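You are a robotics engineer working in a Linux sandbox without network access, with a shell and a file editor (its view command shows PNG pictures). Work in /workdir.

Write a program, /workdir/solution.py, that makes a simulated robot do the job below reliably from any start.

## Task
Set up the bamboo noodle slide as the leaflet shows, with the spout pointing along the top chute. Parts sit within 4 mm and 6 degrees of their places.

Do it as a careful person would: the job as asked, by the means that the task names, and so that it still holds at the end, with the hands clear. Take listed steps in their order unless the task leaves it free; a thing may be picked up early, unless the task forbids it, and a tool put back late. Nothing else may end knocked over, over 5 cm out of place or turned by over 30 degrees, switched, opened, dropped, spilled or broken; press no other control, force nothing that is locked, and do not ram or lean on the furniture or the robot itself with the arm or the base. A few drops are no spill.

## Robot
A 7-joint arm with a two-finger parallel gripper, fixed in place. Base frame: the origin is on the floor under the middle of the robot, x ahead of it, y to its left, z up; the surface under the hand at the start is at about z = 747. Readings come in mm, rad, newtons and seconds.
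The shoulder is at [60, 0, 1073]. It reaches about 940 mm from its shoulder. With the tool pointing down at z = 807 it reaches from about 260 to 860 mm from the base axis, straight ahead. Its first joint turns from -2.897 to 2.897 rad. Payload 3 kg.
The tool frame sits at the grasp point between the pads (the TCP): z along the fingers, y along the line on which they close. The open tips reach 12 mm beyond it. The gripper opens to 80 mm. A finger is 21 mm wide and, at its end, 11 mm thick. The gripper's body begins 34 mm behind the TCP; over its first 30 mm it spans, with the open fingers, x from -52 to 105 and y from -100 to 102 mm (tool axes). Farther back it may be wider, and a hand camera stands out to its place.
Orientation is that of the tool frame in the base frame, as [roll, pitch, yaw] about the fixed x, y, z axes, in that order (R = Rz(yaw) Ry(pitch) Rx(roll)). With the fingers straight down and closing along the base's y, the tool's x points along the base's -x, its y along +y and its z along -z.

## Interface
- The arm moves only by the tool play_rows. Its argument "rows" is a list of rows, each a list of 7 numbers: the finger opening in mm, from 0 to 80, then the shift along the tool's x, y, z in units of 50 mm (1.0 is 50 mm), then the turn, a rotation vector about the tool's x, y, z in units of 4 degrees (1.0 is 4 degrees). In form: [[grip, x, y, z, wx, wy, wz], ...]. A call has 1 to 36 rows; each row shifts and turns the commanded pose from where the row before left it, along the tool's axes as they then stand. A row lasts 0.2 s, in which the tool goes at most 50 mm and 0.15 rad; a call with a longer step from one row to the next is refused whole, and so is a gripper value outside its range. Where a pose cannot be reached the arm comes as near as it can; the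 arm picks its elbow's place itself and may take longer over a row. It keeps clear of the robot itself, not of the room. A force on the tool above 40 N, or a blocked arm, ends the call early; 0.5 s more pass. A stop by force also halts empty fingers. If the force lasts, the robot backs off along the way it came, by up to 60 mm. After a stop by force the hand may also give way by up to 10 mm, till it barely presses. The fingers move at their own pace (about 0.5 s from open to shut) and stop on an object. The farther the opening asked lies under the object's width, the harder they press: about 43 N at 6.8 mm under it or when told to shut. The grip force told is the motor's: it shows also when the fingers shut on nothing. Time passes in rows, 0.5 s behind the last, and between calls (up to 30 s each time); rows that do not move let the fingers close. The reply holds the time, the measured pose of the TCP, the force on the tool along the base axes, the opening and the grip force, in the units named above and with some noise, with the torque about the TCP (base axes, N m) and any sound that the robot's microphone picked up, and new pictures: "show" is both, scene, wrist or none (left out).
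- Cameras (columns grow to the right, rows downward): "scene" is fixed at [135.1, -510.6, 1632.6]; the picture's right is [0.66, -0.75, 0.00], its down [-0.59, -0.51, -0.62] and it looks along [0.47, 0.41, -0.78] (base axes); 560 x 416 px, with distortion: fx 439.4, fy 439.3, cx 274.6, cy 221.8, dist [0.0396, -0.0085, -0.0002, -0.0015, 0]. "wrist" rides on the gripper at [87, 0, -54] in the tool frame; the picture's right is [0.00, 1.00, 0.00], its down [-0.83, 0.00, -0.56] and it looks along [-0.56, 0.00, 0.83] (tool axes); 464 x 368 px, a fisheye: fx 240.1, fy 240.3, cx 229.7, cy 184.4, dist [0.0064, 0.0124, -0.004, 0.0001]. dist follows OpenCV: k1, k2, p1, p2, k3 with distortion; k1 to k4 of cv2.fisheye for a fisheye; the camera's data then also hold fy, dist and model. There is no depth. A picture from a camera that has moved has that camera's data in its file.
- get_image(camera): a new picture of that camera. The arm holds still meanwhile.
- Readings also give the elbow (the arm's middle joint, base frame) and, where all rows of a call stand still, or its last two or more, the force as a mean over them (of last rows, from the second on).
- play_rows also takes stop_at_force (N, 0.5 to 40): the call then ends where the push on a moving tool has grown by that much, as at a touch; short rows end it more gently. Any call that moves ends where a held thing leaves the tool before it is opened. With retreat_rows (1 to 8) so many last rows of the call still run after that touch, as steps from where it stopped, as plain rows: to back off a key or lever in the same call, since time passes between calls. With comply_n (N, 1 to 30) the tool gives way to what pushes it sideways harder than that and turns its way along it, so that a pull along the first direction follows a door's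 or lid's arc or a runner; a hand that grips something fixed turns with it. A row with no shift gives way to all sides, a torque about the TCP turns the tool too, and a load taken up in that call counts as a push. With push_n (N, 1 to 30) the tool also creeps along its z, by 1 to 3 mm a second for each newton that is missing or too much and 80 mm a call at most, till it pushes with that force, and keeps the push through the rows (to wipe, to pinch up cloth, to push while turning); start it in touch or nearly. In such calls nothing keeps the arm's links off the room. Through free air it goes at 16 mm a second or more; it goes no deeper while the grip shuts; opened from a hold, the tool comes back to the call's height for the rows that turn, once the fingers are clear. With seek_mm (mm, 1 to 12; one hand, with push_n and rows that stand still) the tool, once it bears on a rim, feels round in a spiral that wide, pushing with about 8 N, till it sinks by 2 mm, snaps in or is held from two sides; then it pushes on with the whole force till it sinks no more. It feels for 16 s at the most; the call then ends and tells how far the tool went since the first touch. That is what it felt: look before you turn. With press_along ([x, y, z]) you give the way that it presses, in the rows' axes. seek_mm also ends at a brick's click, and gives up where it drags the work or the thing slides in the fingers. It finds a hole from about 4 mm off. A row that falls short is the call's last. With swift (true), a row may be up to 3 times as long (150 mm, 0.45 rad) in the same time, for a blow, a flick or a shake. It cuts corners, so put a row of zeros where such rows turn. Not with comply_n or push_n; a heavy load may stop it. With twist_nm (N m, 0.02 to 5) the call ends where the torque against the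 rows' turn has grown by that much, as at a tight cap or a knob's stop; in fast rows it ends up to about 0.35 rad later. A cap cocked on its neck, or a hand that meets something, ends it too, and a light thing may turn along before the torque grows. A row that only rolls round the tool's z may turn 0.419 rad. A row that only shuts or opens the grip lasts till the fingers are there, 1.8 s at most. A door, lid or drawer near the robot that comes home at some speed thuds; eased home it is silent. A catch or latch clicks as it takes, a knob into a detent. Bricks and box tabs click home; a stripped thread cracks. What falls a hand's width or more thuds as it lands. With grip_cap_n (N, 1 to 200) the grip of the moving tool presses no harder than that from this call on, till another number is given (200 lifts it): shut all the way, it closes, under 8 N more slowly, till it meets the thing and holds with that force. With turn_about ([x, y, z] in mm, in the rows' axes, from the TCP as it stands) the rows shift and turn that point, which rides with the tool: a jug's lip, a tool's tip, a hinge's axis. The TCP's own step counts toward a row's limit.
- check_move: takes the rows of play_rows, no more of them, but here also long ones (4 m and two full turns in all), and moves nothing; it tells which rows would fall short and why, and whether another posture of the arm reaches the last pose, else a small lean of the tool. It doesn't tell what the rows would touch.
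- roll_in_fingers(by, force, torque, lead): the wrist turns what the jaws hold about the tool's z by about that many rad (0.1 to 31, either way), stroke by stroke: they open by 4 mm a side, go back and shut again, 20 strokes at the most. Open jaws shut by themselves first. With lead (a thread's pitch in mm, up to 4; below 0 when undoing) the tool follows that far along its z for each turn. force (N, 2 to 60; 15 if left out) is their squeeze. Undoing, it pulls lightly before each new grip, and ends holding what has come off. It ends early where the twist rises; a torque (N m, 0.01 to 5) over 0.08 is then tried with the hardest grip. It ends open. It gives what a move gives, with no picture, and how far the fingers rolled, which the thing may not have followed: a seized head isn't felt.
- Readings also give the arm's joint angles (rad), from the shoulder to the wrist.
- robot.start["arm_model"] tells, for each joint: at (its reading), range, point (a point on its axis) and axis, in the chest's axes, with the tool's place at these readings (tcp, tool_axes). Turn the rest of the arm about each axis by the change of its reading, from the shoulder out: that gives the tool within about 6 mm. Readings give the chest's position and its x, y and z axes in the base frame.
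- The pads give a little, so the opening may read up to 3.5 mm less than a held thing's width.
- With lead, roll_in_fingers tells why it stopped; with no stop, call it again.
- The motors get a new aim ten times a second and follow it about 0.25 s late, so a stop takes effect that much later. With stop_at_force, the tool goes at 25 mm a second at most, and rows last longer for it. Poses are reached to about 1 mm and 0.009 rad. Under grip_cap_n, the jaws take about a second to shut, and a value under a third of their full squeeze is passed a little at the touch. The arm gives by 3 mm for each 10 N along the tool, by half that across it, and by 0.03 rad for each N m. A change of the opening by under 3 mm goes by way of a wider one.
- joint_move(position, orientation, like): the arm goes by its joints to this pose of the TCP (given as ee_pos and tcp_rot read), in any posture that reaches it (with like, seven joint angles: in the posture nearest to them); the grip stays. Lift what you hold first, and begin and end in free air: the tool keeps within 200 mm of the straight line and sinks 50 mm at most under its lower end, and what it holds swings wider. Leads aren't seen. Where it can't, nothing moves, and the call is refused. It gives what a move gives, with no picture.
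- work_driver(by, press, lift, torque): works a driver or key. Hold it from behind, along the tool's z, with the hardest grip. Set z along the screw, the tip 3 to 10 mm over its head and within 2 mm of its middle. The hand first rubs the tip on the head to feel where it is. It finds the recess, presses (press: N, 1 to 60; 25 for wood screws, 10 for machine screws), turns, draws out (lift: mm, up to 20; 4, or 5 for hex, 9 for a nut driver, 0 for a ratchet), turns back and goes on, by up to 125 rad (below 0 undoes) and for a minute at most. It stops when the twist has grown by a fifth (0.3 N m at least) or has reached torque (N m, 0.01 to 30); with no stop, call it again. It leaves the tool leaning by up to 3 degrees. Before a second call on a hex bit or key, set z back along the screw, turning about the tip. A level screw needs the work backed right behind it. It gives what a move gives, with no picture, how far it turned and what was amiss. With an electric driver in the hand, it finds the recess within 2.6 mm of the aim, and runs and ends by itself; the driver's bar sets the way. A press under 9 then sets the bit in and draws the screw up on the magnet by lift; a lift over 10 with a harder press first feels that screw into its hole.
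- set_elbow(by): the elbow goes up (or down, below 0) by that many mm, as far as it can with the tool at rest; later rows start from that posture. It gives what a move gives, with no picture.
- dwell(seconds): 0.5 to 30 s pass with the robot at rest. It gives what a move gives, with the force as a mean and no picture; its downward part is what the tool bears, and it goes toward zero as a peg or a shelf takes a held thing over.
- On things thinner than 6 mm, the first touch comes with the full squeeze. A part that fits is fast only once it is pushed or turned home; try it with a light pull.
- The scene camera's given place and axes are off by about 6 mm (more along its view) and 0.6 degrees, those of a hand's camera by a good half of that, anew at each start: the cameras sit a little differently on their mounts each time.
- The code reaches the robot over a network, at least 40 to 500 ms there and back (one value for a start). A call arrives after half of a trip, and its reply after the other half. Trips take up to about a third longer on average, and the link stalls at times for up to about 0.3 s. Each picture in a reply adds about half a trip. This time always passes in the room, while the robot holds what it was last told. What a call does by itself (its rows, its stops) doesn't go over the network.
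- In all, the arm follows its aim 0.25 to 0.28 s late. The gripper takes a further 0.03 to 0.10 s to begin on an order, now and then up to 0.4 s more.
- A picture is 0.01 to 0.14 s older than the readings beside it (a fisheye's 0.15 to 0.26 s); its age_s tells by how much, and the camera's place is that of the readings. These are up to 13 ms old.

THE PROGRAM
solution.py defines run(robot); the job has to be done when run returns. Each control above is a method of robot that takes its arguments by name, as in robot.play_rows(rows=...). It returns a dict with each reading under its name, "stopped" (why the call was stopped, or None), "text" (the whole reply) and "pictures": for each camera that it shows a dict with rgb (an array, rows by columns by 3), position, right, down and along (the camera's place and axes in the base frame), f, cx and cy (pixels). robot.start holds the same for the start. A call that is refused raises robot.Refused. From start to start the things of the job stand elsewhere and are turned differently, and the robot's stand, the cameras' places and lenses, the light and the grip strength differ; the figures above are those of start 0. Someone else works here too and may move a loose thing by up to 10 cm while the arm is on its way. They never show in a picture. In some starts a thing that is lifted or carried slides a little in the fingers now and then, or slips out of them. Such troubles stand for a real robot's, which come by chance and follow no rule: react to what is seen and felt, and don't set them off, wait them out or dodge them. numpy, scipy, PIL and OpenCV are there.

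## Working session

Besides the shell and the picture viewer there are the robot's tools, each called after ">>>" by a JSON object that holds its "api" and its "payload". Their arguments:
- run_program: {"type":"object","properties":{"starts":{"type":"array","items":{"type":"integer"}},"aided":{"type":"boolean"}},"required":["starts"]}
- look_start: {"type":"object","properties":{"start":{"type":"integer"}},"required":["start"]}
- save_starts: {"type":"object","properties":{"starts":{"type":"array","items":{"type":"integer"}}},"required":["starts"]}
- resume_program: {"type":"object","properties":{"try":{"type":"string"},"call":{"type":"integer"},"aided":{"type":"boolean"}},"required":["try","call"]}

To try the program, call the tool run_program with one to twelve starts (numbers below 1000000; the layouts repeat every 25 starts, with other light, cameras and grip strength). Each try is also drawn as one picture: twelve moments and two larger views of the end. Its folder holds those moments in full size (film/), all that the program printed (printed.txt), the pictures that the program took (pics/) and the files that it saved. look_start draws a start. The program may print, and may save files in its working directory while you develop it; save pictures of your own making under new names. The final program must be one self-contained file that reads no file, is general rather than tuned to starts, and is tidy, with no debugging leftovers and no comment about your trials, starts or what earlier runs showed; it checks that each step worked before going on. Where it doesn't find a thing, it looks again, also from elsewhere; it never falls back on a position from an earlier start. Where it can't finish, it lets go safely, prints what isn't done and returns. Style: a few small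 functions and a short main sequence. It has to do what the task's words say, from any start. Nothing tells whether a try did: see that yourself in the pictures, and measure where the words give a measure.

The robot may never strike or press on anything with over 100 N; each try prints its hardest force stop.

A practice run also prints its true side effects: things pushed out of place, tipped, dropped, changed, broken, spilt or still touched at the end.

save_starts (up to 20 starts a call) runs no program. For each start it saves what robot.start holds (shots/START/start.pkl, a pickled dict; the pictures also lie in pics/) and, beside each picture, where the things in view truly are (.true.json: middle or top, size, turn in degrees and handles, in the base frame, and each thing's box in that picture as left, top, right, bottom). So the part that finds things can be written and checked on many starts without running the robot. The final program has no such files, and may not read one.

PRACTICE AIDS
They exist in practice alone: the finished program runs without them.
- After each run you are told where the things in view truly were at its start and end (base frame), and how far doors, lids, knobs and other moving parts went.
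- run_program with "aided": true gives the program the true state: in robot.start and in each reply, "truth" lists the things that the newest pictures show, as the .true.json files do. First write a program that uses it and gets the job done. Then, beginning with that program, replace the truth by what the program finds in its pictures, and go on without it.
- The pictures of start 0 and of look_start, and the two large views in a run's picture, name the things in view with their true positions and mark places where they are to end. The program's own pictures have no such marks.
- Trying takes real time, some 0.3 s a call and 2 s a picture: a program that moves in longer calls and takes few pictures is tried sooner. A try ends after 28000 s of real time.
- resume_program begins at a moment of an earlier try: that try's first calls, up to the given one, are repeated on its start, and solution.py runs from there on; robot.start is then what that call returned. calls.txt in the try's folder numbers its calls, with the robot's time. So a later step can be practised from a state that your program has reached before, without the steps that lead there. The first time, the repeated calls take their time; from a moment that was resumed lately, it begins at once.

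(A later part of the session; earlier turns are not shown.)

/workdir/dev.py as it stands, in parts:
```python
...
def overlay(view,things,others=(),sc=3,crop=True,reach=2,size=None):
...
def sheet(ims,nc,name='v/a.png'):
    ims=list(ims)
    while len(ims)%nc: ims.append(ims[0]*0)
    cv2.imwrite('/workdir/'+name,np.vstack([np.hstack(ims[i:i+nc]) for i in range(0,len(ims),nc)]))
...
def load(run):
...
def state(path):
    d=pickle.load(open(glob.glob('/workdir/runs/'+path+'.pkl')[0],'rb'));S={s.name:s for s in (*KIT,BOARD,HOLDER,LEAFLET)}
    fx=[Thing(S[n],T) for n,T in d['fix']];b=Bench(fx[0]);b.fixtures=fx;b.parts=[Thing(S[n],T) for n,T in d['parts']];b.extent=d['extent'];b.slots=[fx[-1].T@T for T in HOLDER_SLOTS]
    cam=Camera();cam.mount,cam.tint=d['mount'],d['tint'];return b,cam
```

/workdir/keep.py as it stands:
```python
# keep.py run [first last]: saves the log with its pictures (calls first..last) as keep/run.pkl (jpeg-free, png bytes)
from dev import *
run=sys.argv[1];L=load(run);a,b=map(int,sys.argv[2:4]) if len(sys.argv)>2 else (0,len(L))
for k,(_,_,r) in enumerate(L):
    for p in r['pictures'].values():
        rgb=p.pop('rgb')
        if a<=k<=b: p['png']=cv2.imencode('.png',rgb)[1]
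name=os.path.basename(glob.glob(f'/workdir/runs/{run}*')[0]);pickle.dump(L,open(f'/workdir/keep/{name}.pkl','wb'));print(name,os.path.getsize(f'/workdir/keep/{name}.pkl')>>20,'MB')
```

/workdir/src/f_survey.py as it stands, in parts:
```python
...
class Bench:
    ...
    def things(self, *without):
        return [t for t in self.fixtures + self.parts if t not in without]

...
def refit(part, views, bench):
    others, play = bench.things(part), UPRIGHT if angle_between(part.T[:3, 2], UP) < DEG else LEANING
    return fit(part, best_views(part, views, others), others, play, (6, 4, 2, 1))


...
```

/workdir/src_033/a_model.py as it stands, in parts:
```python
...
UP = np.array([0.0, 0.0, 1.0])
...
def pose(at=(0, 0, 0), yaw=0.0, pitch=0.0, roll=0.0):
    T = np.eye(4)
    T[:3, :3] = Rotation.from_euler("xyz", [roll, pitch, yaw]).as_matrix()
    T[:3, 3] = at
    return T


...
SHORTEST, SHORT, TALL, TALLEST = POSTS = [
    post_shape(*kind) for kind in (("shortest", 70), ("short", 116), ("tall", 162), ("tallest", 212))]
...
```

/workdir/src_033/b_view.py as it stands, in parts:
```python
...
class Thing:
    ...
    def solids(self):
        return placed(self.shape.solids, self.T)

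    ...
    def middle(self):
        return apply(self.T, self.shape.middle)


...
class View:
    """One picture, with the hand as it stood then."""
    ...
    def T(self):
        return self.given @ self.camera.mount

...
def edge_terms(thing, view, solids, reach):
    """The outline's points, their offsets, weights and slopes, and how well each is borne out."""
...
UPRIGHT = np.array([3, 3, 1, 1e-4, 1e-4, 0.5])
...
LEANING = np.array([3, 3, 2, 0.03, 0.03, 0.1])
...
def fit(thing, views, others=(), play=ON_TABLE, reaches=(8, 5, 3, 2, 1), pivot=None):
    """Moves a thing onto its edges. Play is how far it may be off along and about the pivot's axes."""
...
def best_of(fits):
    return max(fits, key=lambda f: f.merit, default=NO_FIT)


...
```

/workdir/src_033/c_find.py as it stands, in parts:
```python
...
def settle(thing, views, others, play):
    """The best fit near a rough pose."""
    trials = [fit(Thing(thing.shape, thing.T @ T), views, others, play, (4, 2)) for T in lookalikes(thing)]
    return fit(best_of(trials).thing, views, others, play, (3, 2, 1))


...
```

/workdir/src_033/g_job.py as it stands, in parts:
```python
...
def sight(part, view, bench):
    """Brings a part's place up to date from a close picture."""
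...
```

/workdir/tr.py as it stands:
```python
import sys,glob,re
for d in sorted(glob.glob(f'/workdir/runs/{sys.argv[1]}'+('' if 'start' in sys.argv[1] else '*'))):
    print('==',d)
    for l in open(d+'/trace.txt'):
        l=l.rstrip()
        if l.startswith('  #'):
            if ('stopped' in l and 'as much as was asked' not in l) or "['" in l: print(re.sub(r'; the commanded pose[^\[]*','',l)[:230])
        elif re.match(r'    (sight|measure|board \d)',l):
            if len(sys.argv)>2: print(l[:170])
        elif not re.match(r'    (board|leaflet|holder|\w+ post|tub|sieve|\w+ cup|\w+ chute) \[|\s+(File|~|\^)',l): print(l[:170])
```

>>> {"api": "run_program", "payload": {"starts": [210,211,212,213,214,215,216,217,218,219,220,221]}}

```text
start 210: the simulator could not run this start; take another

start 211: the simulator could not run this start; take another

start 212: the simulator could not run this start; take another

start 213: the simulator could not run this start; take another

start 214: the simulator could not run this start; take another

start 215: the program ran to its end; ended at 1474 s after 484 calls; force stops 0; side effects: none; picture: runs/033_start215/film.png
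truly, at the start (base frame, mm): socket board middle [439.0, 418.0, 760.0], turned -46.0 degrees; shortest bamboo post middle [415.0, 808.0, 782.0], turned -67.0 degrees; shortest bamboo post middle [740.0, 399.0, 782.0], turned -169.0 degrees; short bamboo post middle [553.0, 586.0, 809.0], turned -43.0 degrees; short bamboo post middle [676.0, 472.0, 809.0], turned -43.0 degrees; tall bamboo post middle [430.0, 701.0, 832.0], turned -43.0 degrees; tall bamboo post middle [594.0, 548.0, 832.0], turned -43.0 degrees; tallest bamboo post middle [512.0, 625.0, 857.0], turned -43.0 degrees; long bamboo chute middle [88.0, 809.0, 777.0], turned 43.0 degrees; short bamboo chute middle [217.0, 649.0, 776.0], turned -124.0 degrees; long bamboo chute middle [207.0, 823.0, 777.0], turned -136.0 degrees; bamboo dipping cup middle [760.0, 55.0, 774.0], turned -137.0 degrees; bamboo dipping cup middle [784.0, 159.0, 774.0], turned -28.0 degrees; bamboo spout cup middle [853.0, 288.0, 786.0], turned -125.0 degrees; small cedar tub middle [613.0, 184.0, 772.0], turned -132.0 degrees; woven noodle sieve middle [711.0, 301.0, 768.0], turned -45.0 degrees
truly, at the end (base frame, mm): socket board middle [439.0, 418.0, 760.0], turned -46.0 degrees; shortest bamboo post middle [457.0, 298.0, 790.0], turned 28.0 degrees; shortest bamboo post middle [374.0, 384.0, 790.0], turned -136.0 degrees; short bamboo post middle [553.0, 586.0, 809.0], turned -43.0 degrees; short bamboo post middle [528.0, 302.0, 813.0], turned -25.0 degrees; tall bamboo post middle [685.0, 157.0, 828.0], turned 127.0 degrees; tall bamboo post middle [594.0, 548.0, 832.0], turned -43.0 degrees; tallest bamboo post middle [736.0, 238.0, 760.0], turned 16.0 degrees; long bamboo chute middle [88.0, 809.0, 777.0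], turned 43.0 degrees; short bamboo chute middle [217.0, 649.0, 776.0], turned -124.0 degrees; long bamboo chute middle [207.0, 823.0, 777.0], turned -136.0 degrees; bamboo dipping cup middle [483.0, 376.0, 782.0], turned -138.0 degrees; bamboo dipping cup middle [427.0, 434.0, 782.0], turned -14.0 degrees; bamboo spout cup middle [853.0, 288.0, 786.0], turned -125.0 degrees; small cedar tub middle [313.0, 470.0, 780.0], turned -91.0 degrees; woven noodle sieve middle [314.0, 470.0, 798.0], turned -16.0 degrees
Trying again: stopped in row 15: the held thing left the tool; the commanded pose is now the measured one
Trying again: the tallest post can't be seen in the fingers
Trying again: the tallest post doesn't stand as planned
Trying again: the tallest post doesn't stand as planned
Trying again: the tallest post doesn't stand as planned
Trying again: the tallest post doesn't stand as planned
Trying again: the tallest post doesn't stand as planned
Trying again: the tallest post doesn't stand as planned
Trying again: the tallest post doesn't stand as planned
Trying again: the tallest post doesn't stand as planned
Trying again: the tallest post doesn't stand as planned
Trying again: the tallest post doesn't stand as planned
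Trying again: the tallest post doesn't stand as planned
Trying again: the tallest post doesn't stand as planned
Trying again: the tallest post doesn't stand as planned
Trying again: the tallest post doesn't stand as planned
Trying again: the tallest post doesn't stand as planned
Trying again: the tallest post doesn't stand as planned
Stopped: no headway. Not set up: short post, tall post, tall post, tallest post, long chute, short chute, long chute, spout cup.
cpu 229

start 216: the program ran to its end; ended at 117 s after 33 calls; force stops 0; side effects: none; picture: runs/033_start216/film.png
truly, at the start (base frame, mm): socket board middle [522.0, -47.0, 760.0], turned -92.0 degrees; shortest bamboo post middle [811.0, 7.0, 782.0], turned -89.0 degrees; shortest bamboo post middle [835.0, -71.0, 782.0], turned -29.0 degrees; short bamboo post middle [694.0, -50.0, 809.0], turned -91.0 degrees; short bamboo post middle [692.0, -218.0, 809.0], turned -91.0 degrees; tall bamboo post middle [697.0, 118.0, 832.0], turned -91.0 degrees; tall bamboo post middle [694.0, -106.0, 832.0], turned -91.0 degrees; tallest bamboo post middle [695.0, 6.0, 857.0], turned -91.0 degrees; long bamboo chute middle [541.0, 222.0, 777.0], turned 2.0 degrees; short bamboo chute middle [527.0, 319.0, 776.0], turned -6.0 degrees; long bamboo chute middle [631.0, 454.0, 777.0], turned 179.0 degrees; bamboo dipping cup middle [551.0, -600.0, 774.0], turned 96.0 degrees; bamboo dipping cup middle [490.0, -445.0, 774.0], turned 78.0 degrees; bamboo spout cup middle [683.0, -532.0, 786.0], turned 108.0 degrees; small cedar tub middle [506.0, -341.0, 772.0], turned -87.0 degrees; woven noodle sieve middle [716.0, -376.0, 768.0], turned -16.0 degrees
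truly, at the end (base frame, mm): socket board middle [522.0, -47.0, 760.0], turned -92.0 degrees; shortest bamboo post middle [811.0, 7.0, 782.0], turned -89.0 degrees; shortest bamboo post middle [835.0, -71.0, 782.0], turned -29.0 degrees; short bamboo post middle [694.0, -50.0, 809.0], turned -91.0 degrees; short bamboo post middle [692.0, -218.0, 809.0], turned -91.0 degrees; tall bamboo post middle [697.0, 118.0, 832.0], turned -91.0 degrees; tall bamboo post middle [694.0, -106.0, 832.0], turned -91.0 degrees; tallest bamboo post middle [695.0, 6.0, 857.0], turned -91.0 degrees; long bamboo chute middle [541.0, 222.0, 777.0], turned 2.0 degrees; short bamboo chute middle [527.0, 319.0, 776.0], turned -6.0 degrees; long bamboo chute middle [631.0, 454.0, 777.0], turned 179.0 degrees; bamboo dipping cup middle [551.0, -600.0, 774.0], turned 96.0 degrees; bamboo dipping cup middle [490.0, -445.0, 774.0], turned 78.0 degrees; bamboo spout cup middle [683.0, -532.0, 786.0], turned 108.0 degrees; small cedar tub middle [506.0, -341.0, 772.0], turned -87.0 degrees; woven noodle sieve middle [716.0, -376.0, 768.0], turned -16.0 degrees
Stopped: not found: leaflet. Not set up: tub, sieve, dipping cup, dipping cup, shortest post, shortest post, short post, short post, tall post, tall post, tallest post, long chute, short chute, long chute, spout cup.
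cpu 135

start 217: the program ran to its end; ended at 872 s after 275 calls; force stops 0; side effects: none; picture: runs/033_start217/film.png
truly, at the start (base frame, mm): socket board middle [618.0, 140.0, 760.0], turned -84.0 degrees; shortest bamboo post middle [819.0, 471.0, 782.0], turned -116.0 degrees; shortest bamboo post middle [878.0, 132.0, 782.0], turned -115.0 degrees; short bamboo post middle [816.0, 148.0, 809.0], turned -91.0 degrees; short bamboo post middle [814.0, -20.0, 809.0], turned -91.0 degrees; tall bamboo post middle [817.0, 316.0, 832.0], turned -91.0 degrees; tall bamboo post middle [815.0, 92.0, 832.0], turned -91.0 degrees; tallest bamboo post middle [816.0, 204.0, 857.0], turned -91.0 degrees; long bamboo chute middle [634.0, 415.0, 777.0], turned 1.0 degrees; short bamboo chute middle [630.0, 514.0, 776.0], turned -180.0 degrees; long bamboo chute middle [712.0, 620.0, 777.0], turned 7.0 degrees; bamboo dipping cup middle [517.0, -196.0, 774.0], turned 172.0 degrees; bamboo dipping cup middle [697.0, -363.0, 774.0], turned 7.0 degrees; bamboo spout cup middle [795.0, -307.0, 786.0], turned -119.0 degrees; small cedar tub middle [616.0, -152.0, 772.0], turned -93.0 degrees; woven noodle sieve middle [755.0, -160.0, 768.0], turned 5.0 degrees
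truly, at the end (base frame, mm): socket board middle [618.0, 140.0, 760.0], turned -84.0 degrees; shortest bamboo post middle [559.0, 33.0, 790.0], turned -63.0 degrees; short bamboo post middle [698.0, 2.0, 813.0], turned 4.0 degrees; short bamboo post middle [618.0, -5.0, 813.0], turned -91.0 degrees; tall bamboo post middle [698.0, 89.0, 836.0], turned 80.0 degrees; tall bamboo post middle [686.0, 208.0, 836.0], turned -92.0 degrees; tallest bamboo post middle [674.0, 317.0, 861.0], turned -78.0 degrees; long bamboo chute middle [692.0, 147.0, 935.0], turned -84.0 degrees; short bamboo chute middle [658.0, -2.0, 888.0], turned -174.0 degrees; long bamboo chute middle [553.0, 93.0, 843.0], turned 96.0 degrees; bamboo dipping cup middle [618.0, 159.0, 782.0], turned -178.0 degrees; bamboo dipping cup middle [627.0, 81.0, 782.0], turned 69.0 degrees; bamboo spout cup middle [676.0, 298.0, 994.0], turned -83.0 degrees; small cedar tub middle [551.0, 259.0, 780.0], turned -41.0 degrees; woven noodle sieve middle [551.0, 257.0, 798.0], turned 51.0 degrees; post holder middle [816.0, 148.0, 757.0], turned -90.0 degrees
The slide is set up.
cpu 195

start 218: the simulator could not run this start; take another

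start 219: the simulator could not run this start; take another

start 220: the simulator could not run this start; take another

start 221: the program ran to its end; ended at 974 s after 298 calls; force stops 0; side effects: none; picture: runs/033_start221/film.png
truly, at the start (base frame, mm): socket board middle [444.0, 354.0, 760.0], turned -48.0 degrees; shortest bamboo post middle [513.0, 656.0, 782.0], turned -15.0 degrees; shortest bamboo post middle [659.0, 529.0, 782.0], turned 138.0 degrees; short bamboo post middle [552.0, 499.0, 809.0], turned -42.0 degrees; short bamboo post middle [676.0, 385.0, 809.0], turned -42.0 degrees; tall bamboo post middle [428.0, 612.0, 832.0], turned -42.0 degrees; tall bamboo post middle [594.0, 461.0, 832.0], turned -42.0 degrees; tallest bamboo post middle [511.0, 537.0, 857.0], turned -42.0 degrees; long bamboo chute middle [261.0, 561.0, 777.0], turned 49.0 degrees; short bamboo chute middle [205.0, 627.0, 776.0], turned -130.0 degrees; long bamboo chute middle [150.0, 754.0, 777.0], turned 31.0 degrees; bamboo dipping cup middle [836.0, 144.0, 774.0], turned 115.0 degrees; bamboo dipping cup middle [725.0, -48.0, 774.0], turned -36.0 degrees; bamboo spout cup middle [766.0, 31.0, 786.0], turned 163.0 degrees; small cedar tub middle [626.0, 114.0, 772.0], turned -70.0 degrees; woven noodle sieve middle [736.0, 213.0, 768.0], turned -49.0 degrees
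truly, at the end (base frame, mm): socket board middle [444.0, 354.0, 760.0], turned -48.0 degrees; shortest bamboo post middle [459.0, 233.0, 790.0], turned 16.0 degrees; shortest bamboo post middle [378.0, 322.0, 790.0], turned -63.0 degrees; short bamboo post middle [589.0, 290.0, 813.0], turned -111.0 degrees; short bamboo post middle [530.0, 236.0, 813.0], turned -33.0 degrees; tall bamboo post middle [540.0, 360.0, 836.0], turned -71.0 degrees; tall bamboo post middle [459.0, 449.0, 836.0], turned -21.0 degrees; tallest bamboo post middle [385.0, 531.0, 861.0], turned -30.0 degrees; long bamboo chute middle [500.0, 405.0, 935.0], turned -48.0 degrees; short bamboo chute middle [560.0, 264.0, 888.0], turned -138.0 degrees; long bamboo chute middle [418.0, 278.0, 843.0], turned 132.0 degrees; bamboo dipping cup middle [433.0, 370.0, 782.0], turned -161.0 degrees; bamboo dipping cup middle [486.0, 311.0, 782.0], turned -37.0 degrees; bamboo spout cup middle [399.0, 518.0, 994.0], turned -47.0 degrees; small cedar tub middle [319.0, 410.0, 780.0], turned -26.0 degrees; woven noodle sieve middle [320.0, 409.0, 798.0], turned -27.0 degrees
Trying again: stopped in row 10: the held thing left the tool; the commanded pose is now the measured one
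The slide is set up.
cpu 347
```

```bash
cd /workdir; free -m; ls runs | grep 033; ls runs/033_start210 2>/dev/null; uptime; python tr.py 033_start215 | cut -c1-220 | tail -70
```

```text
               total        used        free      shared  buff/cache   available
Mem:            3984         342        3671          13         188        3641
Swap:              0           0           0
033_start210
033_start211
033_start212
033_start213
033_start214
033_start215
033_start216
033_start217
033_start218
033_start219
033_start220
033_start221
pics
printed.txt
solution.py
trace.txt
 23:29:19 up  1:34,  0 users,  load average: 0.11, 0.45, 4.16
== /workdir/runs/033_start215
SURVEY mount [ 1.   1.9 -1.   0.1  0.3 -0. ] [-0.1 -0.2]
CARRY #36 tub [290 -35   0] to [-125  -55    8] gap 30 pick [2. 0.] place [2. 0.] cost 0.0
    insert True [-0.  0. -0.]
CARRY #49 sieve [272 116   0] to [-125  -55   30] gap 24 pick [4. 0.] place [ 3. -0.] cost 0.0
    insert True [ 0.2 -0.1  0.6]
CARRY #62 dipping cup [426  70   0] to [-20   3   8] gap 19 pick [2. 0.] place [-22.  -0.] cost 0.0
    insert True [-0.5 -0.3  0.3]
CARRY #75 dipping cup [484 -18   0] to [60  3  8] gap 24 pick [-1.  0.] place [-24.  -0.] cost 0.0
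  #82 n16  [543.5 338.2 884.2] F [-1.3  1.5  0.3] w 0.0  stopped in row 15: the held thing left the tool
MISHAP stopped in row 15: the held thing left the tool; the commanded pose is now the measured one (last fit 0.84/165)
FIND #89 dipping cup found [259  31   0]
CARRY #89 dipping cup [259  31   0] to [60  3  8] gap 17 pick [ -2. -12.] place [-14. -12.] cost 0.6
    insert True [-0.  0.  0.]
CARRY #102 shortest post [222 204   0] to [-20 -70   8] gap 18 pick [45. 12.] place [58. 12.] cost 0.6
    insert True [-0.7  2.  -0.5]
CARRY #117 tall post [-211  189    4] to [360   0   0] gap 26 pick [144. -24.] place [  0. -24.] cost 2.5
    insert True [-0.1 -0.1 -1. ]
CARRY #130 shortest post [-299  251    0] to [100 -70   8] gap 19 pick [181. -33.] place [-59. -33.] cost 4.6
    insert True [ 0.4 -0.   0. ]
CARRY #147 short post [124 209   4] to [145 -15   8] gap 19 pick [-32.  12.] place [ 4. 12.] cost 0.6
    insert True [ 1.7  1.7 -0.9]
CARRY #162 tallest post [-99 196   4] to [280 -40   0] gap 30 pick [ 1. 12.] place [ 0. 12.] cost 0.6
MISHAP the tallest post can't be seen in the fingers (last fit 0.20/222)
  #172 n4  [603.7 188.3 969.6] F [-0.4  0.  -0.1] w 0.1  stopped in row 1: the held thing left the tool
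FIND #178 tallest post found [280 -28  13]
CARRY #178 tallest post [280 -28  13] lying to [254 -72  13] gap 15 pick [15. -0.] place [-54.  -0.] cost 9.3
MISHAP the tallest post doesn't stand as planned (last fit 0.85/89)
CARRY #198 tallest post [306 175  10] lying to [266 129  13] gap 8 pick [15. -1.] place [85. -0.] cost 8.7
    insert True [ 0.5  0.  -3.3]
CARRY #213 tallest post [266 129  13] lying to [280 -40   0] gap 13 pick [-84. -46.] place [111.  44.] cost 8.3
MISHAP the tallest post doesn't stand as planned (last fit 0.46/186)
CARRY #233 tallest post [467  23  12] lying to [280 -40   0] gap 11 pick [ 85. -36.] place [111.  54.] cost 9.8
MISHAP the tallest post doesn't stand as planned (last fit 0.48/186)
CARRY #252 tallest post [275 122  12] lying to [280 -40   0] gap 10 pick [-83. -42.] place [111.  48.] cost 9.8
MISHAP the tallest post doesn't stand as planned (last fit 0.44/186)
CARRY #271 tallest post [469  22  12] lying to [280 -40   0] gap 11 pick [ 86. -36.] place [111.  54.] cost 13.8
MISHAP the tallest post doesn't stand as planned (last fit 0.47/186)
CARRY #290 tallest post [275 122  12] lying to [280 -40   0] gap 11 pick [-82. -46.] place [111.  44.] cost 12.3
MISHAP the tallest post doesn't stand as planned (last fit 0.44/186)
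CARRY #309 tallest post [469  22  12] lying to [280 -40   0] gap 11 pick [ 86. -42.] place [111.  48.] cost 13.8
MISHAP the tallest post doesn't stand as planned (last fit 0.48/186)
CARRY #328 tallest post [275 122  13] lying to [280 -40   0] gap 7 pick [-82. -50.] place [121.  40.] cost 6.8
MISHAP the tallest post doesn't stand as planned (last fit 0.45/186)
CARRY #347 tallest post [468  22  12] lying to [280 -40   0] gap 9 pick [ 86. -46.] place [111.  44.] cost 16.3
MISHAP the tallest post doesn't stand as planned (last fit 0.47/186)
CARRY #366 tallest post [275 122  12] lying to [280 -40   0] gap 7 pick [-82. -50.] place [121.  40.] cost 10.8
MISHAP the tallest post doesn't stand as planned (last fit 0.45/186)
CARRY #385 tallest post [468  22  12] lying to [280 -40   0] gap 11 pick [ 86. -36.] place [111.  54.] cost 17.8
MISHAP the tallest post doesn't stand as planned (last fit 0.47/186)
CARRY #404 tallest post [275 122  12] lying to [280 -40   0] gap 10 pick [-83. -42.] place [111.  48.] cost 17.8
MISHAP the tallest post doesn't stand as planned (last fit 0.45/186)
CARRY #423 tallest post [468  22  12] lying to [280 -40   0] gap 9 pick [ 86. -46.] place [111.  44.] cost 20.3
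MISHAP the tallest post doesn't stand as planned (last fit 0.47/186)
CARRY #442 tallest post [275 122  12] lying to [280 -40   0] gap 7 pick [-82. -50.] place [121.  40.] cost 14.8
MISHAP the tallest post doesn't stand as planned (last fit 0.45/186)
CARRY #461 tallest post [469  22  12] lying to [280 -40   0] gap 10 pick [ 86. -36.] place [111.  54.] cost 21.8
MISHAP the tallest post doesn't stand as planned (last fit 0.49/186)
CARRY #480 tallest post [275 122  13] lying to [360 -80   0] gap 11 pick [-82. -42.] place [140.  48.] cost 21.8
MISHAP the tallest post doesn't stand as planned (last fit 0.45/186)
```

```bash
cd /workdir; for s in 210 211 212 213 214 218 219 220; do echo $s; cat runs/033_start$s/printed.txt | tail -3; wc -l runs/033_start$s/trace.txt; tail -2 runs/033_start$s/trace.txt | cut -c1-200; ls -la --time-style=full-iso runs/033_start$s/trace.txt; done; ls -la --time-style=full-iso runs/033_start2{15,16,17,21}/trace.txt; python keep.py 033_start215 160 260;  python keep.py 033_start216 0 33
```

```text
210
18 runs/033_start210/trace.txt
  #17 n13  [ 646.7  159.2 1047.9] F [ 0.   0.  -0.4] w 79.9   
  #18 n3  [ 646.8  159.4 1048.1] F [-0.5  0.7 -0.4] w 79.9 pic9  
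-rw-r--r-- 1 agent agent 1140 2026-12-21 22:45:46.389303732 +0000 runs/033_start210/trace.txt
211
18 runs/033_start211/trace.txt
  #17 n11  [ 588.4   86.7 1047. ] F [-0.4  0.2  0.3] w 80.0   
  #18 n3  [ 588.    87.5 1047.2] F [-0.3 -0.1  0. ] w 80.0 pic9  
-rw-r--r-- 1 agent agent 1146 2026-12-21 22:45:39.981303732 +0000 runs/033_start211/trace.txt
212
18 runs/033_start212/trace.txt
  #17 n13  [ 648.7   86.  1047.3] F [-0.2 -1.  -0.5] w 79.9   
  #18 n3  [ 648.9   86.2 1047.2] F [-0.1  0.3 -0.1] w 79.9 pic9  
-rw-r--r-- 1 agent agent 1137 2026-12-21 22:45:50.121303732 +0000 runs/033_start212/trace.txt
213
22 runs/033_start213/trace.txt
  #21 n22  [ 692.5  429.4 1046.9] F [ 0.5 -0.5 -0.5] w 79.8   
  #22 n3  [ 692.3  430.4 1046.9] F [-0.1  0.2  0. ] w 79.8 pic11  
-rw-r--r-- 1 agent agent 1397 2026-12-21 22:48:04.301303732 +0000 runs/033_start213/trace.txt
214
18 runs/033_start214/trace.txt
  #17 n13  [ 638.3  128.  1047.2] F [-0.1 -0.4  0.1] w 80.0   
  #18 n3  [ 639.4  127.9 1046.9] F [-0.2 -0.3  0.2] w 80.0 pic9  
-rw-r--r-- 1 agent agent 1134 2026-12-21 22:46:15.673303732 +0000 runs/033_start214/trace.txt
218
18 runs/033_start218/trace.txt
  #17 n13  [ 645.8  165.  1047.2] F [-0.2  0.2  0.4] w 80.3   
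  #18 n3  [ 645.9  165.1 1046.9] F [-0.5  1.1 -0.3] w 80.3 pic9  
-rw-r--r-- 1 agent agent 1146 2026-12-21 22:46:14.925303732 +0000 runs/033_start218/trace.txt
219
18 runs/033_start219/trace.txt
  #17 n11  [ 613.1  130.4 1047.2] F [0.2 1.  0.4] w 80.0   
  #18 n3  [ 613.2  130.7 1047.3] F [ 0.  -1.   0.1] w 80.0 pic9  
-rw-r--r-- 1 agent agent 1134 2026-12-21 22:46:14.465303732 +0000 runs/033_start219/trace.txt
220
20 runs/033_start220/trace.txt
  #19 n10  [ 711.6  111.4 1047.2] F [-0.1 -0.2 -1.1] w 79.9   
  #20 n3  [ 711.6  111.4 1047.2] F [0.  0.2 0. ] w 79.9 pic10  
-rw-r--r-- 1 agent agent 1267 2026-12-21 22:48:00.841303732 +0000 runs/033_start220/trace.txt
-rw-r--r-- 1 agent agent 43903 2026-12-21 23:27:55.373303732 +0000 runs/033_start215/trace.txt
-rw-r--r-- 1 agent agent  2095 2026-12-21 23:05:41.169303732 +0000 runs/033_start216/trace.txt
-rw-r--r-- 1 agent agent 31932 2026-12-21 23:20:54.321303732 +0000 runs/033_start217/trace.txt
-rw-r--r-- 1 agent agent 34316 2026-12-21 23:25:56.745303732 +0000 runs/033_start221/trace.txt
033_start215 11 MB
033_start216 4 MB
```

```bash
cd /workdir; sed -n '/CARRY #162/,/CARRY #252/p' runs/033_start215/trace.txt | cut -c1-200; cat t53.py
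```

```text
CARRY #162 tallest post [-99 196   4] to [280 -40   0] gap 30 pick [ 1. 12.] place [ 0. 12.] cost 0.6
  #163 n14  [512.6 624.2 992.4] F [-0.3  0.5  0. ] w 47.6   
  #164 n3  [513.2 623.7 992.8] F [0.9 0.  0.6] w 47.6 pic83  
    sight 0.65/219 
  #165 n3  [514.3 626.4 964. ] F [-0.2  0.4  0.1] w 47.6 pic84  
    sight 0.61/222 
  #166 n9 {'stop_at_force': 8} [514.2 626.8 936.8] F [ 0.1 -0.3 -0.4] w 47.6 pic85  
    sight 0.66/222 
  #167 n1  [514.2 626.8 936.9] F [ 0.   0.  -0.5] w 25.1   
  #168 n4  [514.5 626.6 967.1] F [-0.3  0.1 -0.9] w 25.1   
  #169 n22  [ 604.   187.4 1077.4] F [ 0.4 -0.7 -0.6] w 25.1   
  #170 n2  [ 603.7  187.2 1076.9] F [-0.6 -0.5 -1.6] w 25.1 pic86  
    measure 0.69/216 d [ 0.  -0.1  0.2  0.3  0.4 -0.1] 
  #171 n8  [603.7 188.3 969.4] F [-0.4 -0.7  0.4] w 0.1 pic87  
MISHAP the tallest post can't be seen in the fingers (last fit 0.20/222)
  #172 n4  [603.7 188.3 969.6] F [-0.4  0.  -0.1] w 0.1  stopped in row 1: the held thing left the tool; the commanded pose is now the measured one 
  #173 n4  [ 543.8  168.  1028.3] F [-0.5 -0.1  0.1] w 80.2   
  #174 n3  [ 543.8  168.2 1028.7] F [-0.4  0.3 -0.4] w 80.2 pic88  
  #175 n12  [ 606.4  124.3 1029.2] F [-0.1 -0.3  1. ] w 80.2   
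  #176 n3  [ 606.3  124.4 1029.2] F [-0.4  0.6  0.8] w 80.2 pic89  
  #177 n22  [ 568.7  242.1 1029.1] F [ 0.2  0.  -0.4] w 80.2   
  #178 n3  [ 569.6  242.3 1028.9] F [ 0.3  0.5 -0.5] w 80.2 pic90  
    board 1.00/595 [0.8 0.4 0.1 0.1 0.  0.1] 
FIND #178 tallest post found [280 -28  13] 
CARRY #178 tallest post [280 -28  13] lying to [254 -72  13] gap 15 pick [15. -0.] place [-54.  -0.] cost 9.3
  #179 n14  [762.1 306.4 850.6] F [ 0.1  0.5 -0.4] w 47.8   
  #180 n4  [762.2 306.4 818.8] F [ 0.7  0.2 -0.4] w 47.8 pic91  
    sight 0.84/121 
  #181 n3  [764.2 308.5 788.7] F [1.1 0.3 1. ] w 47.8 pic92  
    sight 0.85/89 
MISHAP the tallest post doesn't stand as planned (last fit 0.85/89)
  #182 n4  [763.9 309.1 828.2] F [-0.2  0.  -0.9] w 47.8   
  #183 n28  [ 165.6  687.2 1047.9] F [ 0.5 -0.9  0.9] w 80.1   
  #184 n3  [ 165.9  687.2 1047.2] F [0.5 0.8 0.1] w 80.1 pic93  
  #185 n12  [ 315.8  686.7 1047.1] F [ 0.4  0.4 -0.1] w 80.1   
  #186 n3  [ 315.8  686.7 1047. ] F [-0.6 -0.5 -0.3] w 80.1 pic94  
  #187 n17  [ 292.5  731.1 1047.4] F [ 0.5 -0.1  0.9] w 80.1   
  #188 n3  [ 292.9  730.9 1047. ] F [ 0.6 -0.7 -0.4] w 80.1 pic95  
  #189 n9  [ 483.2  586.3 1047.4] F [-0.7  0.   0.6] w 80.1   
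  #190 n3  [ 483.6  585.5 1046.9] F [-0.2  0.6  1. ] w 80.1 pic96  
  #191 n8  [ 653.1  453.8 1047.4] F [-1.2 -0.3 -0.5] w 80.1   
  #192 n3  [ 654.1  453.9 1046.7] F [ 0.   0.6 -0.4] w 80.1 pic97  
  #193 n7  [ 610.6  454.3 1047. ] F [-0.4 -0.8  0.2] w 80.1   
  #194 n3  [ 610.9  454.1 1047. ] F [-0.3  0.  -0.3] w 80.1 pic98  
  #195 n11  [ 750.9  259.4 1047.1] F [0.1 0.5 0.5] w 80.1   
  #196 n3  [ 751.8  259.8 1046.8] F [0.5 0.5 0.7] w 80.1 pic99  
  #197 n13  [ 703.5  112.6 1047.5] F [ 0.  -0.4  0.2] w 80.1   
  #198 n3  [ 702.9  113.5 1047.2] F [-0.3  0.3  0. ] w 80.1 pic100  
    board 1.01/668 [-0.   0.  -0.1  0.1 -0.1 -0.1] 
CARRY #198 tallest post [306 175  10] lying to [266 129  13] gap 8 pick [15. -1.] place [85. -0.] cost 8.7
  #199 n9  [747.6 296.  853.8] F [-0.8 -0.5 -1.1] w 47.9   
  #200 n4  [748.1 296.  816.4] F [-0.5 -0.1 -0.1] w 47.9 pic101  
    sight 0.82/105 
  #201 n3  [749.5 295.7 788. ] F [ 0.6 -0.4  0.4] w 47.9 pic102  
    sight 0.80/103 
  #202 n9 {'stop_at_force': 8} [750.3 297.4 760.5] F [0.  1.1 1. ] w 47.9 pic103  
    sight 0.69/97 
  #203 n1  [750.3 297.3 760.4] F [-0.1  0.1 -0.1] w 24.8   
  #204 n4  [749.6 298.4 789.8] F [ 0.   0.1 -0.8] w 24.8   
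  #205 n15  [726.4 280.6 954.3] F [-0.8 -0.5 -1.2] w 24.8   
  #206 n2  [726.5 280.6 954.3] F [-0.2  0.1 -0.1] w 24.8 pic104  
    measure 0.68/74 d [19.  -1.3  3.2  0.   2.3  0.9] 
  #207 n4  [721.1 297.1 858.9] F [0.4 0.4 0.3] w 24.8   
  #208 n2  [720.8 297.1 858.5] F [ 0.  -0.3 -0.7] w 24.8 pic105  
    measure 0.75/74 d [ 2.1  0.4 -0.5 -0.  -0.4 -0.1] 
  #209 n5  [720.7 300.1 801.8] F [ 0.  -0.2 -1. ] w 24.8 pic106  
    measure 0.70/75 d [ 1.1  0.2 -0.4 -0.  -0.5 -0.1] 
    board 0.98/80 [-0.1 -0.3  0.6 -0.  -0.1 -0.1] 
  #210 n3  [719.9 300.9 795.7] F [ 0.3 -0.3 -1. ] w 24.8 pic107  
    measure 0.71/74 d [ 0.7 -0.3 -0.4  0.   0.1 -0. ] 
    board 0.98/68 [-0.2 -0.1  0.4  0.  -0.  -0. ] 
  #211 n18 {'stop_at_force': 5, 'comply_n': 1.5} [719.9 301.6 762.2] F [ 1.2 -0.3  0.5] w 25.1   
    insert True [ 0.5  0.  -3.3]
  #212 n1  [719.9 301.3 762. ] F [ 0.8 -1.2  0.6] w 47.7   
  #213 n7  [719.4 301.6 817.3] F [ 0.4 -0.5  0.1] w 47.7 pic108  
    board 0.93/77 [-0.2  0.5  0.9  0.  -0.  -0. ] 
    sight 0.84/91 
CARRY #213 tallest post [266 129  13] lying to [280 -40   0] gap 13 pick [-84. -46.] place [111.  44.] cost 8.3
  #214 n36  [758.6 129.  954.8] F [ 0.7 -0.2 -0.5] w 47.7   
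  #215 n2  [769.4 130.7 954.4] F [0.1 0.5 0.4] w 47.7   
  #216 n7  [768.9 131.7 820.8] F [-0.4 -0.4 -0.9] w 47.7 pic109  
    sight 0.46/186 
MISHAP the tallest post doesn't stand as planned (last fit 0.46/186)
  #217 n4  [769.  131.6 859.4] F [ 0.6  0.2 -0.3] w 47.7   
  #218 n30  [ 168.3  689.7 1048.4] F [-0.4 -0.9 -0.8] w 79.8   
  #219 n3  [ 165.8  688.5 1048.1] F [ 0.1  0.  -0.7] w 79.8 pic110  
  #220 n12  [ 314.7  685.9 1049.2] F [-0.6  0.5  0.5] w 79.8   
  #221 n3  [ 316.5  686.2 1046.9] F [-0.5 -1.   0. ] w 79.8 pic111  
  #222 n17  [ 292.6  730.7 1046.5] F [0.9 0.2 0.5] w 79.8   
  #223 n3  [ 293.9  730.9 1047.5] F [-0.5 -0.8  0.9] w 79.8 pic112  
  #224 n9  [ 485.5  586.5 1048.2] F [-0.2  0.3  0.2] w 79.8   
  #225 n3  [ 484.6  585.5 1046.8] F [ 0.3 -0.1 -0.8] w 79.8 pic113  
  #226 n8  [ 653.   455.1 1046.7] F [-0.4  0.1  1.2] w 79.8   
  #227 n3  [ 653.5  454.8 1046.3] F [-0.2 -0.1 -0.2] w 79.8 pic114  
  #228 n7  [ 609.2  453.2 1046.1] F [ 0.9  0.3 -0.5] w 79.8   
  #229 n3  [ 610.2  453.9 1046.7] F [0.4 0.1 0.4] w 79.8 pic115  
  #230 n11  [ 751.3  259.2 1047.4] F [ 0.5 -0.2 -0.4] w 79.8   
  #231 n3  [ 750.5  259.6 1048. ] F [-0.2  0.   0.2] w 79.8 pic116  
  #232 n13  [ 700.4  113.  1047.8] F [ 0.  -0.2  0.3] w 79.8   
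  #233 n3  [ 701.2  113.3 1047. ] F [-0.1  0.6  0.1] w 79.8 pic117  
    board 1.00/671 [ 0.3 -0.1 -0.1  0.2 -0.1  0.1] 
CARRY #233 tallest post [467  23  12] lying to [280 -40   0] gap 11 pick [ 85. -36.] place [111.  54.] cost 9.8
  #234 n13  [727.3 277.1 854.7] F [ 0.5 -0.5  0. ] w 47.9   
  #235 n4  [726.8 277.3 820.8] F [-0.3 -0.4 -0.2] w 47.9 pic118  
    sight 0.48/186 
MISHAP the tallest post doesn't stand as planned (last fit 0.48/186)
  #236 n4  [727.2 276.4 860. ] F [-0.7  0.4 -0.2] w 47.9   
  #237 n29  [ 167.4  690.4 1047.4] F [ 0.5 -0.2  0.6] w 79.7   
  #238 n3  [ 167.   688.6 1046.5] F [0.1 0.3 0.4] w 79.7 pic119  
  #239 n12  [ 314.6  686.1 1046.1] F [0.5 0.5 0.1] w 79.7   
  #240 n3  [ 315.9  685.6 1047.6] F [-0.8 -0.2 -1.2] w 79.7 pic120  
  #241 n17  [ 293.5  731.6 1046.8] F [ 0.   0.3 -0.1] w 79.7   
  #242 n3  [ 293.5  731.4 1047.2] F [0.9 0.1 0.4] w 79.7 pic121  
  #243 n9  [ 485.5  585.1 1047. ] F [-0.5  1.  -0.4] w 79.7   
  #244 n3  [ 484.2  585.7 1047.2] F [-0.1  0.3  0. ] w 79.7 pic122  
  #245 n8  [ 654.1  454.2 1047.3] F [ 0.2 -0.4 -0.5] w 79.7   
  #246 n3  [ 653.4  455.2 1047.5] F [-0.2 -0.2  0.3] w 79.7 pic123  
  #247 n7  [ 609.6  454.1 1047. ] F [ 0.2 -0.2  1.2] w 79.7   
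  #248 n3  [ 609.9  454.  1046.9] F [ 0.2  0.4 -0.7] w 79.7 pic124  
  #249 n11  [ 751.2  259.5 1047.3] F [ 0.   0.4 -0.3] w 79.7   
  #250 n3  [ 751.1  259.5 1047.5] F [0.  0.3 0.3] w 79.7 pic125  
  #251 n13  [ 702.7  113.3 1047.7] F [-0.2 -0.5  0.9] w 79.7   
  #252 n3  [ 702.9  113.3 1047.6] F [ 0.4 -0.4 -0.1] w 79.7 pic126  
    board 1.01/670 [ 0.1  0.  -0.3  0.1 -0.  -0. ] 
CARRY #252 tallest post [275 122  12] lying to [280 -40   0] gap 10 pick [-83. -42.] place [111.  48.] cost 9.8
# python t53.py run call...: plain wrist pictures
from dev import *
ims=[]
for a in sys.argv[1:]:
    run,ks=a.split('#');L=load(run)
    for k in map(int,ks.split(',')):
        while 'wrist' not in L[k][2]['pictures']: k-=1
        ims.append(np.ascontiguousarray(L[k][2]['pictures']['wrist']['rgb'][::-1,::-1,::-1]))
sheet(ims,min(4,len(ims)))
```

```bash
cd /workdir; dmesg 2>/dev/null | tail -5; python t53.py 033_start215#174,176,178,180,181,202,206,213,216,229,231,235
```

```text
(no output)
```

View /workdir/v/a.png

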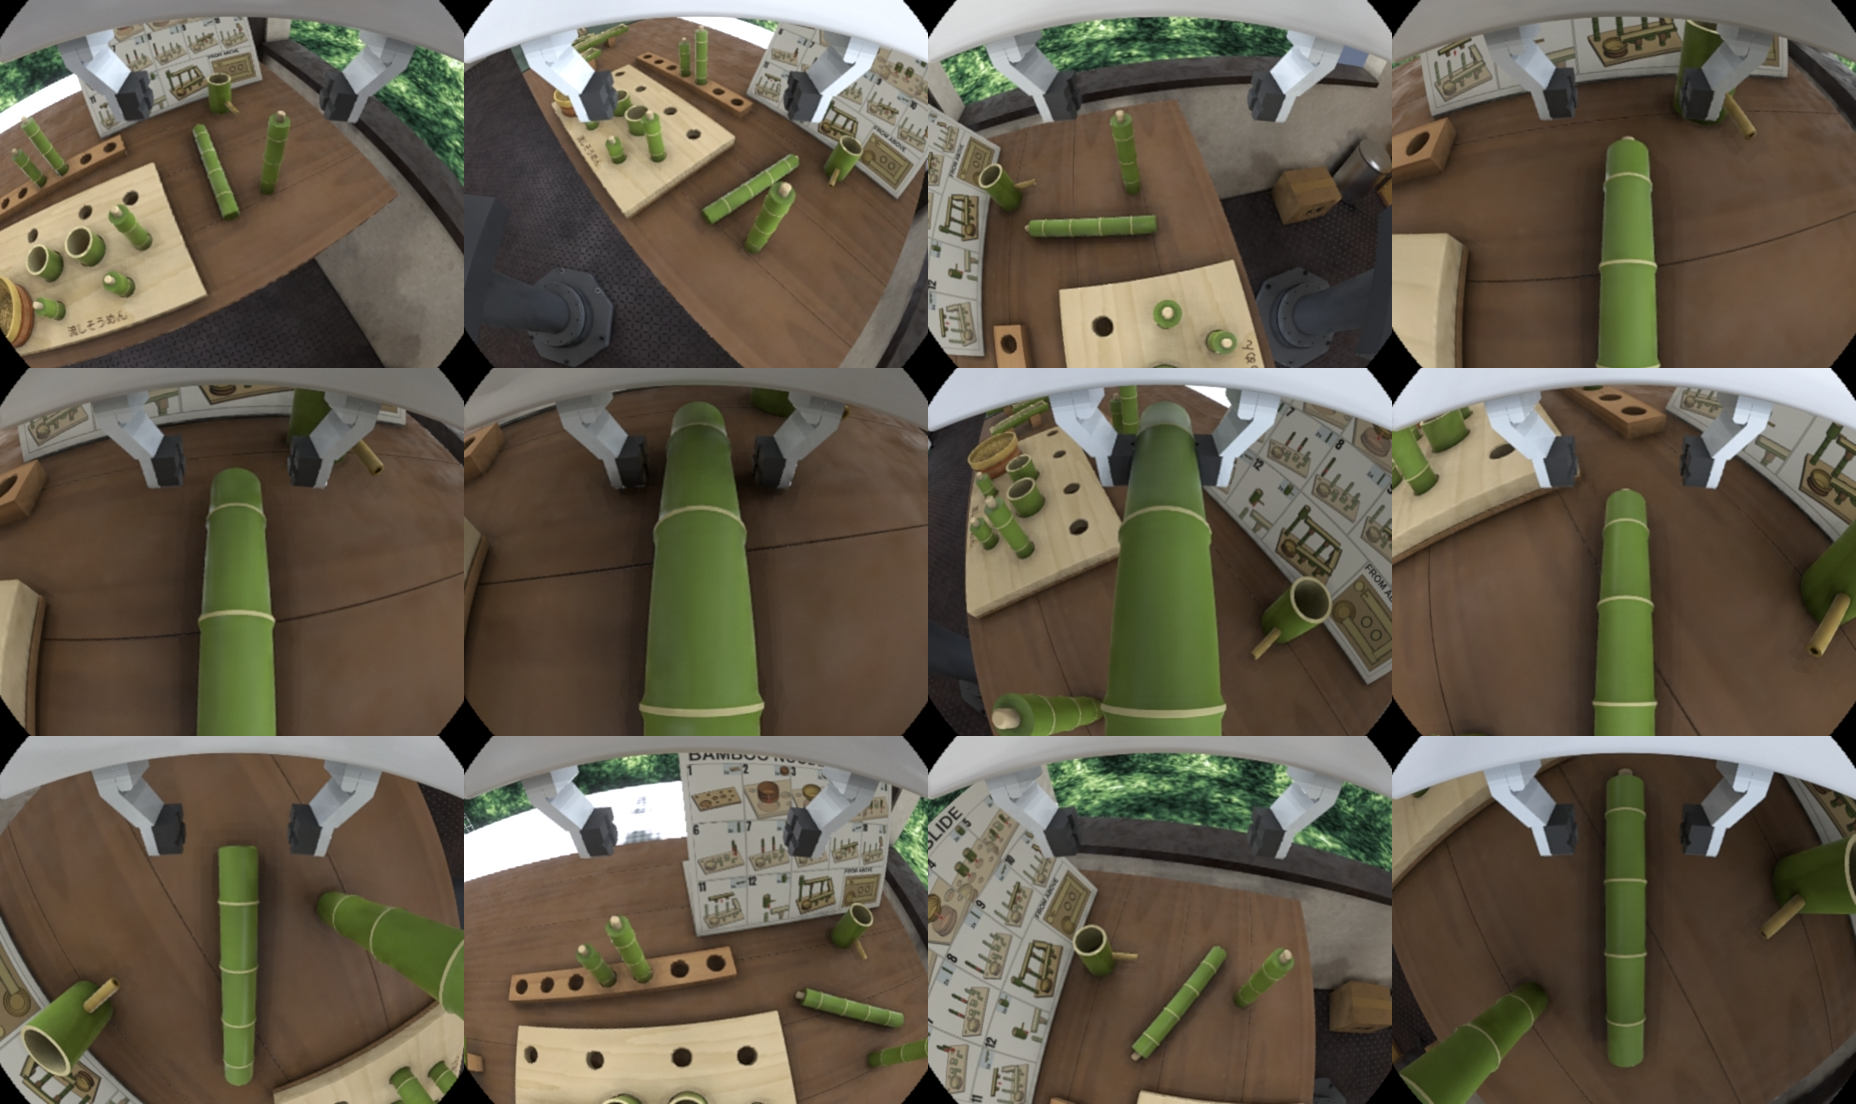

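```bash
cd /workdir; cat > t63.py <<'E'
from dev import *
L=load('033_start215');b,cam=state('033_start215/state233')
p=[t for t in b.parts if t.shape is TALLEST][0];others=b.things(p)
V=lambda k:View(L[k][2],'wrist',cam)
def report(th,views):
    rows,off,w,fo,borne=map(np.concatenate,zip(*[edge_terms(th,v,[s for o in others for s in o.solids()],1) for v in views]))
    return {int(k):(int((rows[:,9]==k).sum()),round(float(borne[rows[:,9]==k].mean()),2)) for k in np.unique(rows[:,9])}
ims=[]
for ks in ([216],[235],[229,231,233]):
    views=[V(k) for k in ks]
    for flip in (0,1):
        fs=[fit(Thing(p.shape,p.T@(pose(UP*212,roll=np.pi) if flip else np.eye(4))@pose(UP*z)),views,others,LEANING,(4,2,1)) for z in range(-18,19,6)]
        f=best_of(fs);print(ks,flip,round(f.support,2),f.count,round(f.merit),f.thing.T[:3,3],report(f.thing,views))
        ims.append(overlay(views[min(1,len(views)-1)],[f.thing],others,size=(300,800)))
sheet(ims,6)
E
python t63.py
```

```text
[216] 0 0.47 186 58 [779.62  95.36 759.06] {2: (156, 0.66), 5: (6, 0.0), 7: (24, 0.85)}
[216] 1 0.38 194 49 [718.82 302.35 760.6 ] {2: (156, 0.75), 5: (14, 0.01), 7: (24, 0.46)}
[235] 0 0.4 183 49 [779.72  93.41 758.24] {2: (145, 0.69), 5: (14, 0.0), 7: (24, 0.93)}
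[235] 1 0.49 186 66 [718.36 302.85 759.68] {2: (156, 0.79), 5: (6, 0.01), 7: (24, 0.5)}
[229, 231, 233] 0 0.34 614 125 [779.46  95.29 761.2 ] {2: (454, 0.67), 5: (68, 0.0), 7: (92, 0.76)}
[229, 231, 233] 1 0.42 589 163 [718.93 301.49 761.24] {2: (464, 0.74), 5: (30, 0.01), 7: (95, 0.45)}
```

View /workdir/v/a.png

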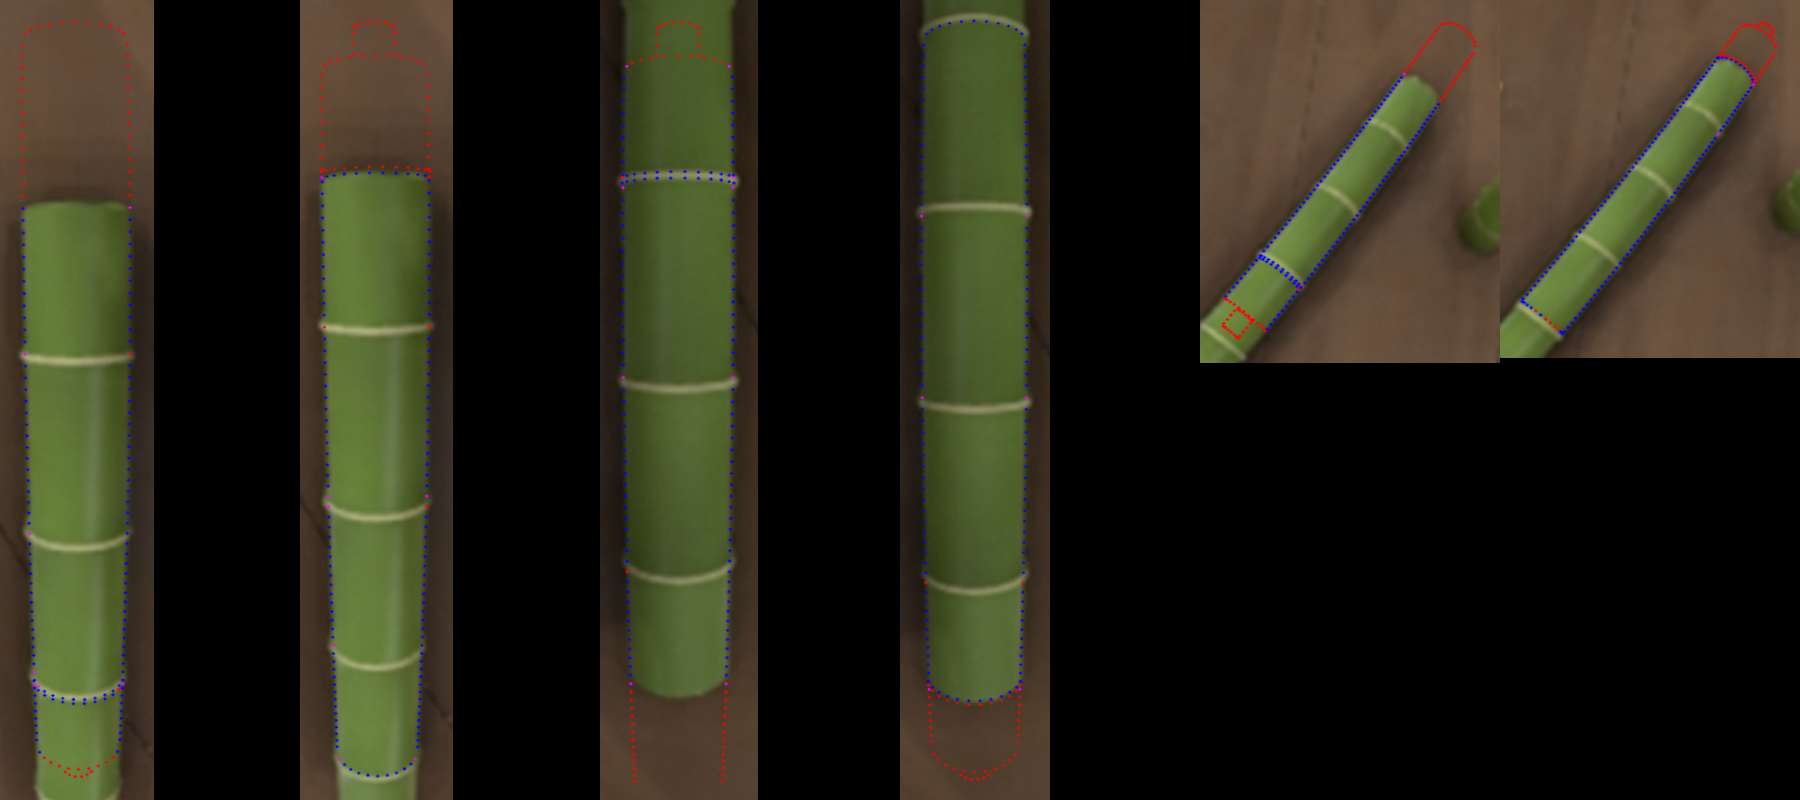

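```bash
cd /workdir; cat > t63.py <<'E'
from dev import *
L=load('033_start215');b,cam=state('033_start215/state178')
p=[t for t in b.parts if t.shape is TALLEST][0];others=b.things(p)
V=lambda k:View(L[k][2],'wrist',cam)
def report(th,views):
    rows,off,w,fo,borne=map(np.concatenate,zip(*[edge_terms(th,v,[s for o in others for s in o.solids()],1) for v in views]))
    return {int(k):(int((rows[:,9]==k).sum()),round(float(borne[rows[:,9]==k].mean()),2)) for k in np.unique(rows[:,9])}
ims=[overlay(V(k),[p],others,size=(360,600)) for k in (174,176,178)]
print(report(p,[V(k) for k in (174,176,178)]))
for k in (180,181):
    v=V(k);f=refit(p,[v],b);print(k,round(f.support,2),f.count,round(f.merit),f.thing.middle(),report(f.thing,[v]));ims.append(overlay(v,[f.thing],others,size=(360,600)))
    g=settle(p,[v],others,UPRIGHT);print('  settle',round(g.support,2),g.count,round(g.merit),g.thing.middle(),report(g.thing,[v]))
    sight(p,v,b)
sheet(ims,5)
E
python t63.py
```

```text
{2: (468, 0.77), 5: (23, 0.4), 7: (122, 0.7)}
180 0.84 121 83 [700.81 261.01 759.07] {2: (91, 0.81), 5: (6, 0.76), 7: (24, 0.86)}
  settle 0.86 121 87 [700.65 260.85 758.32] {2: (91, 0.82), 5: (6, 0.88), 7: (24, 0.9)}
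181 0.54 115 50 [701.65 261.48 758.56] {2: (87, 0.82), 5: (4, 0.0), 7: (24, 0.9)}
  settle 0.85 89 62 [692.43 254.7  758.5 ] {2: (89, 0.83)}
```

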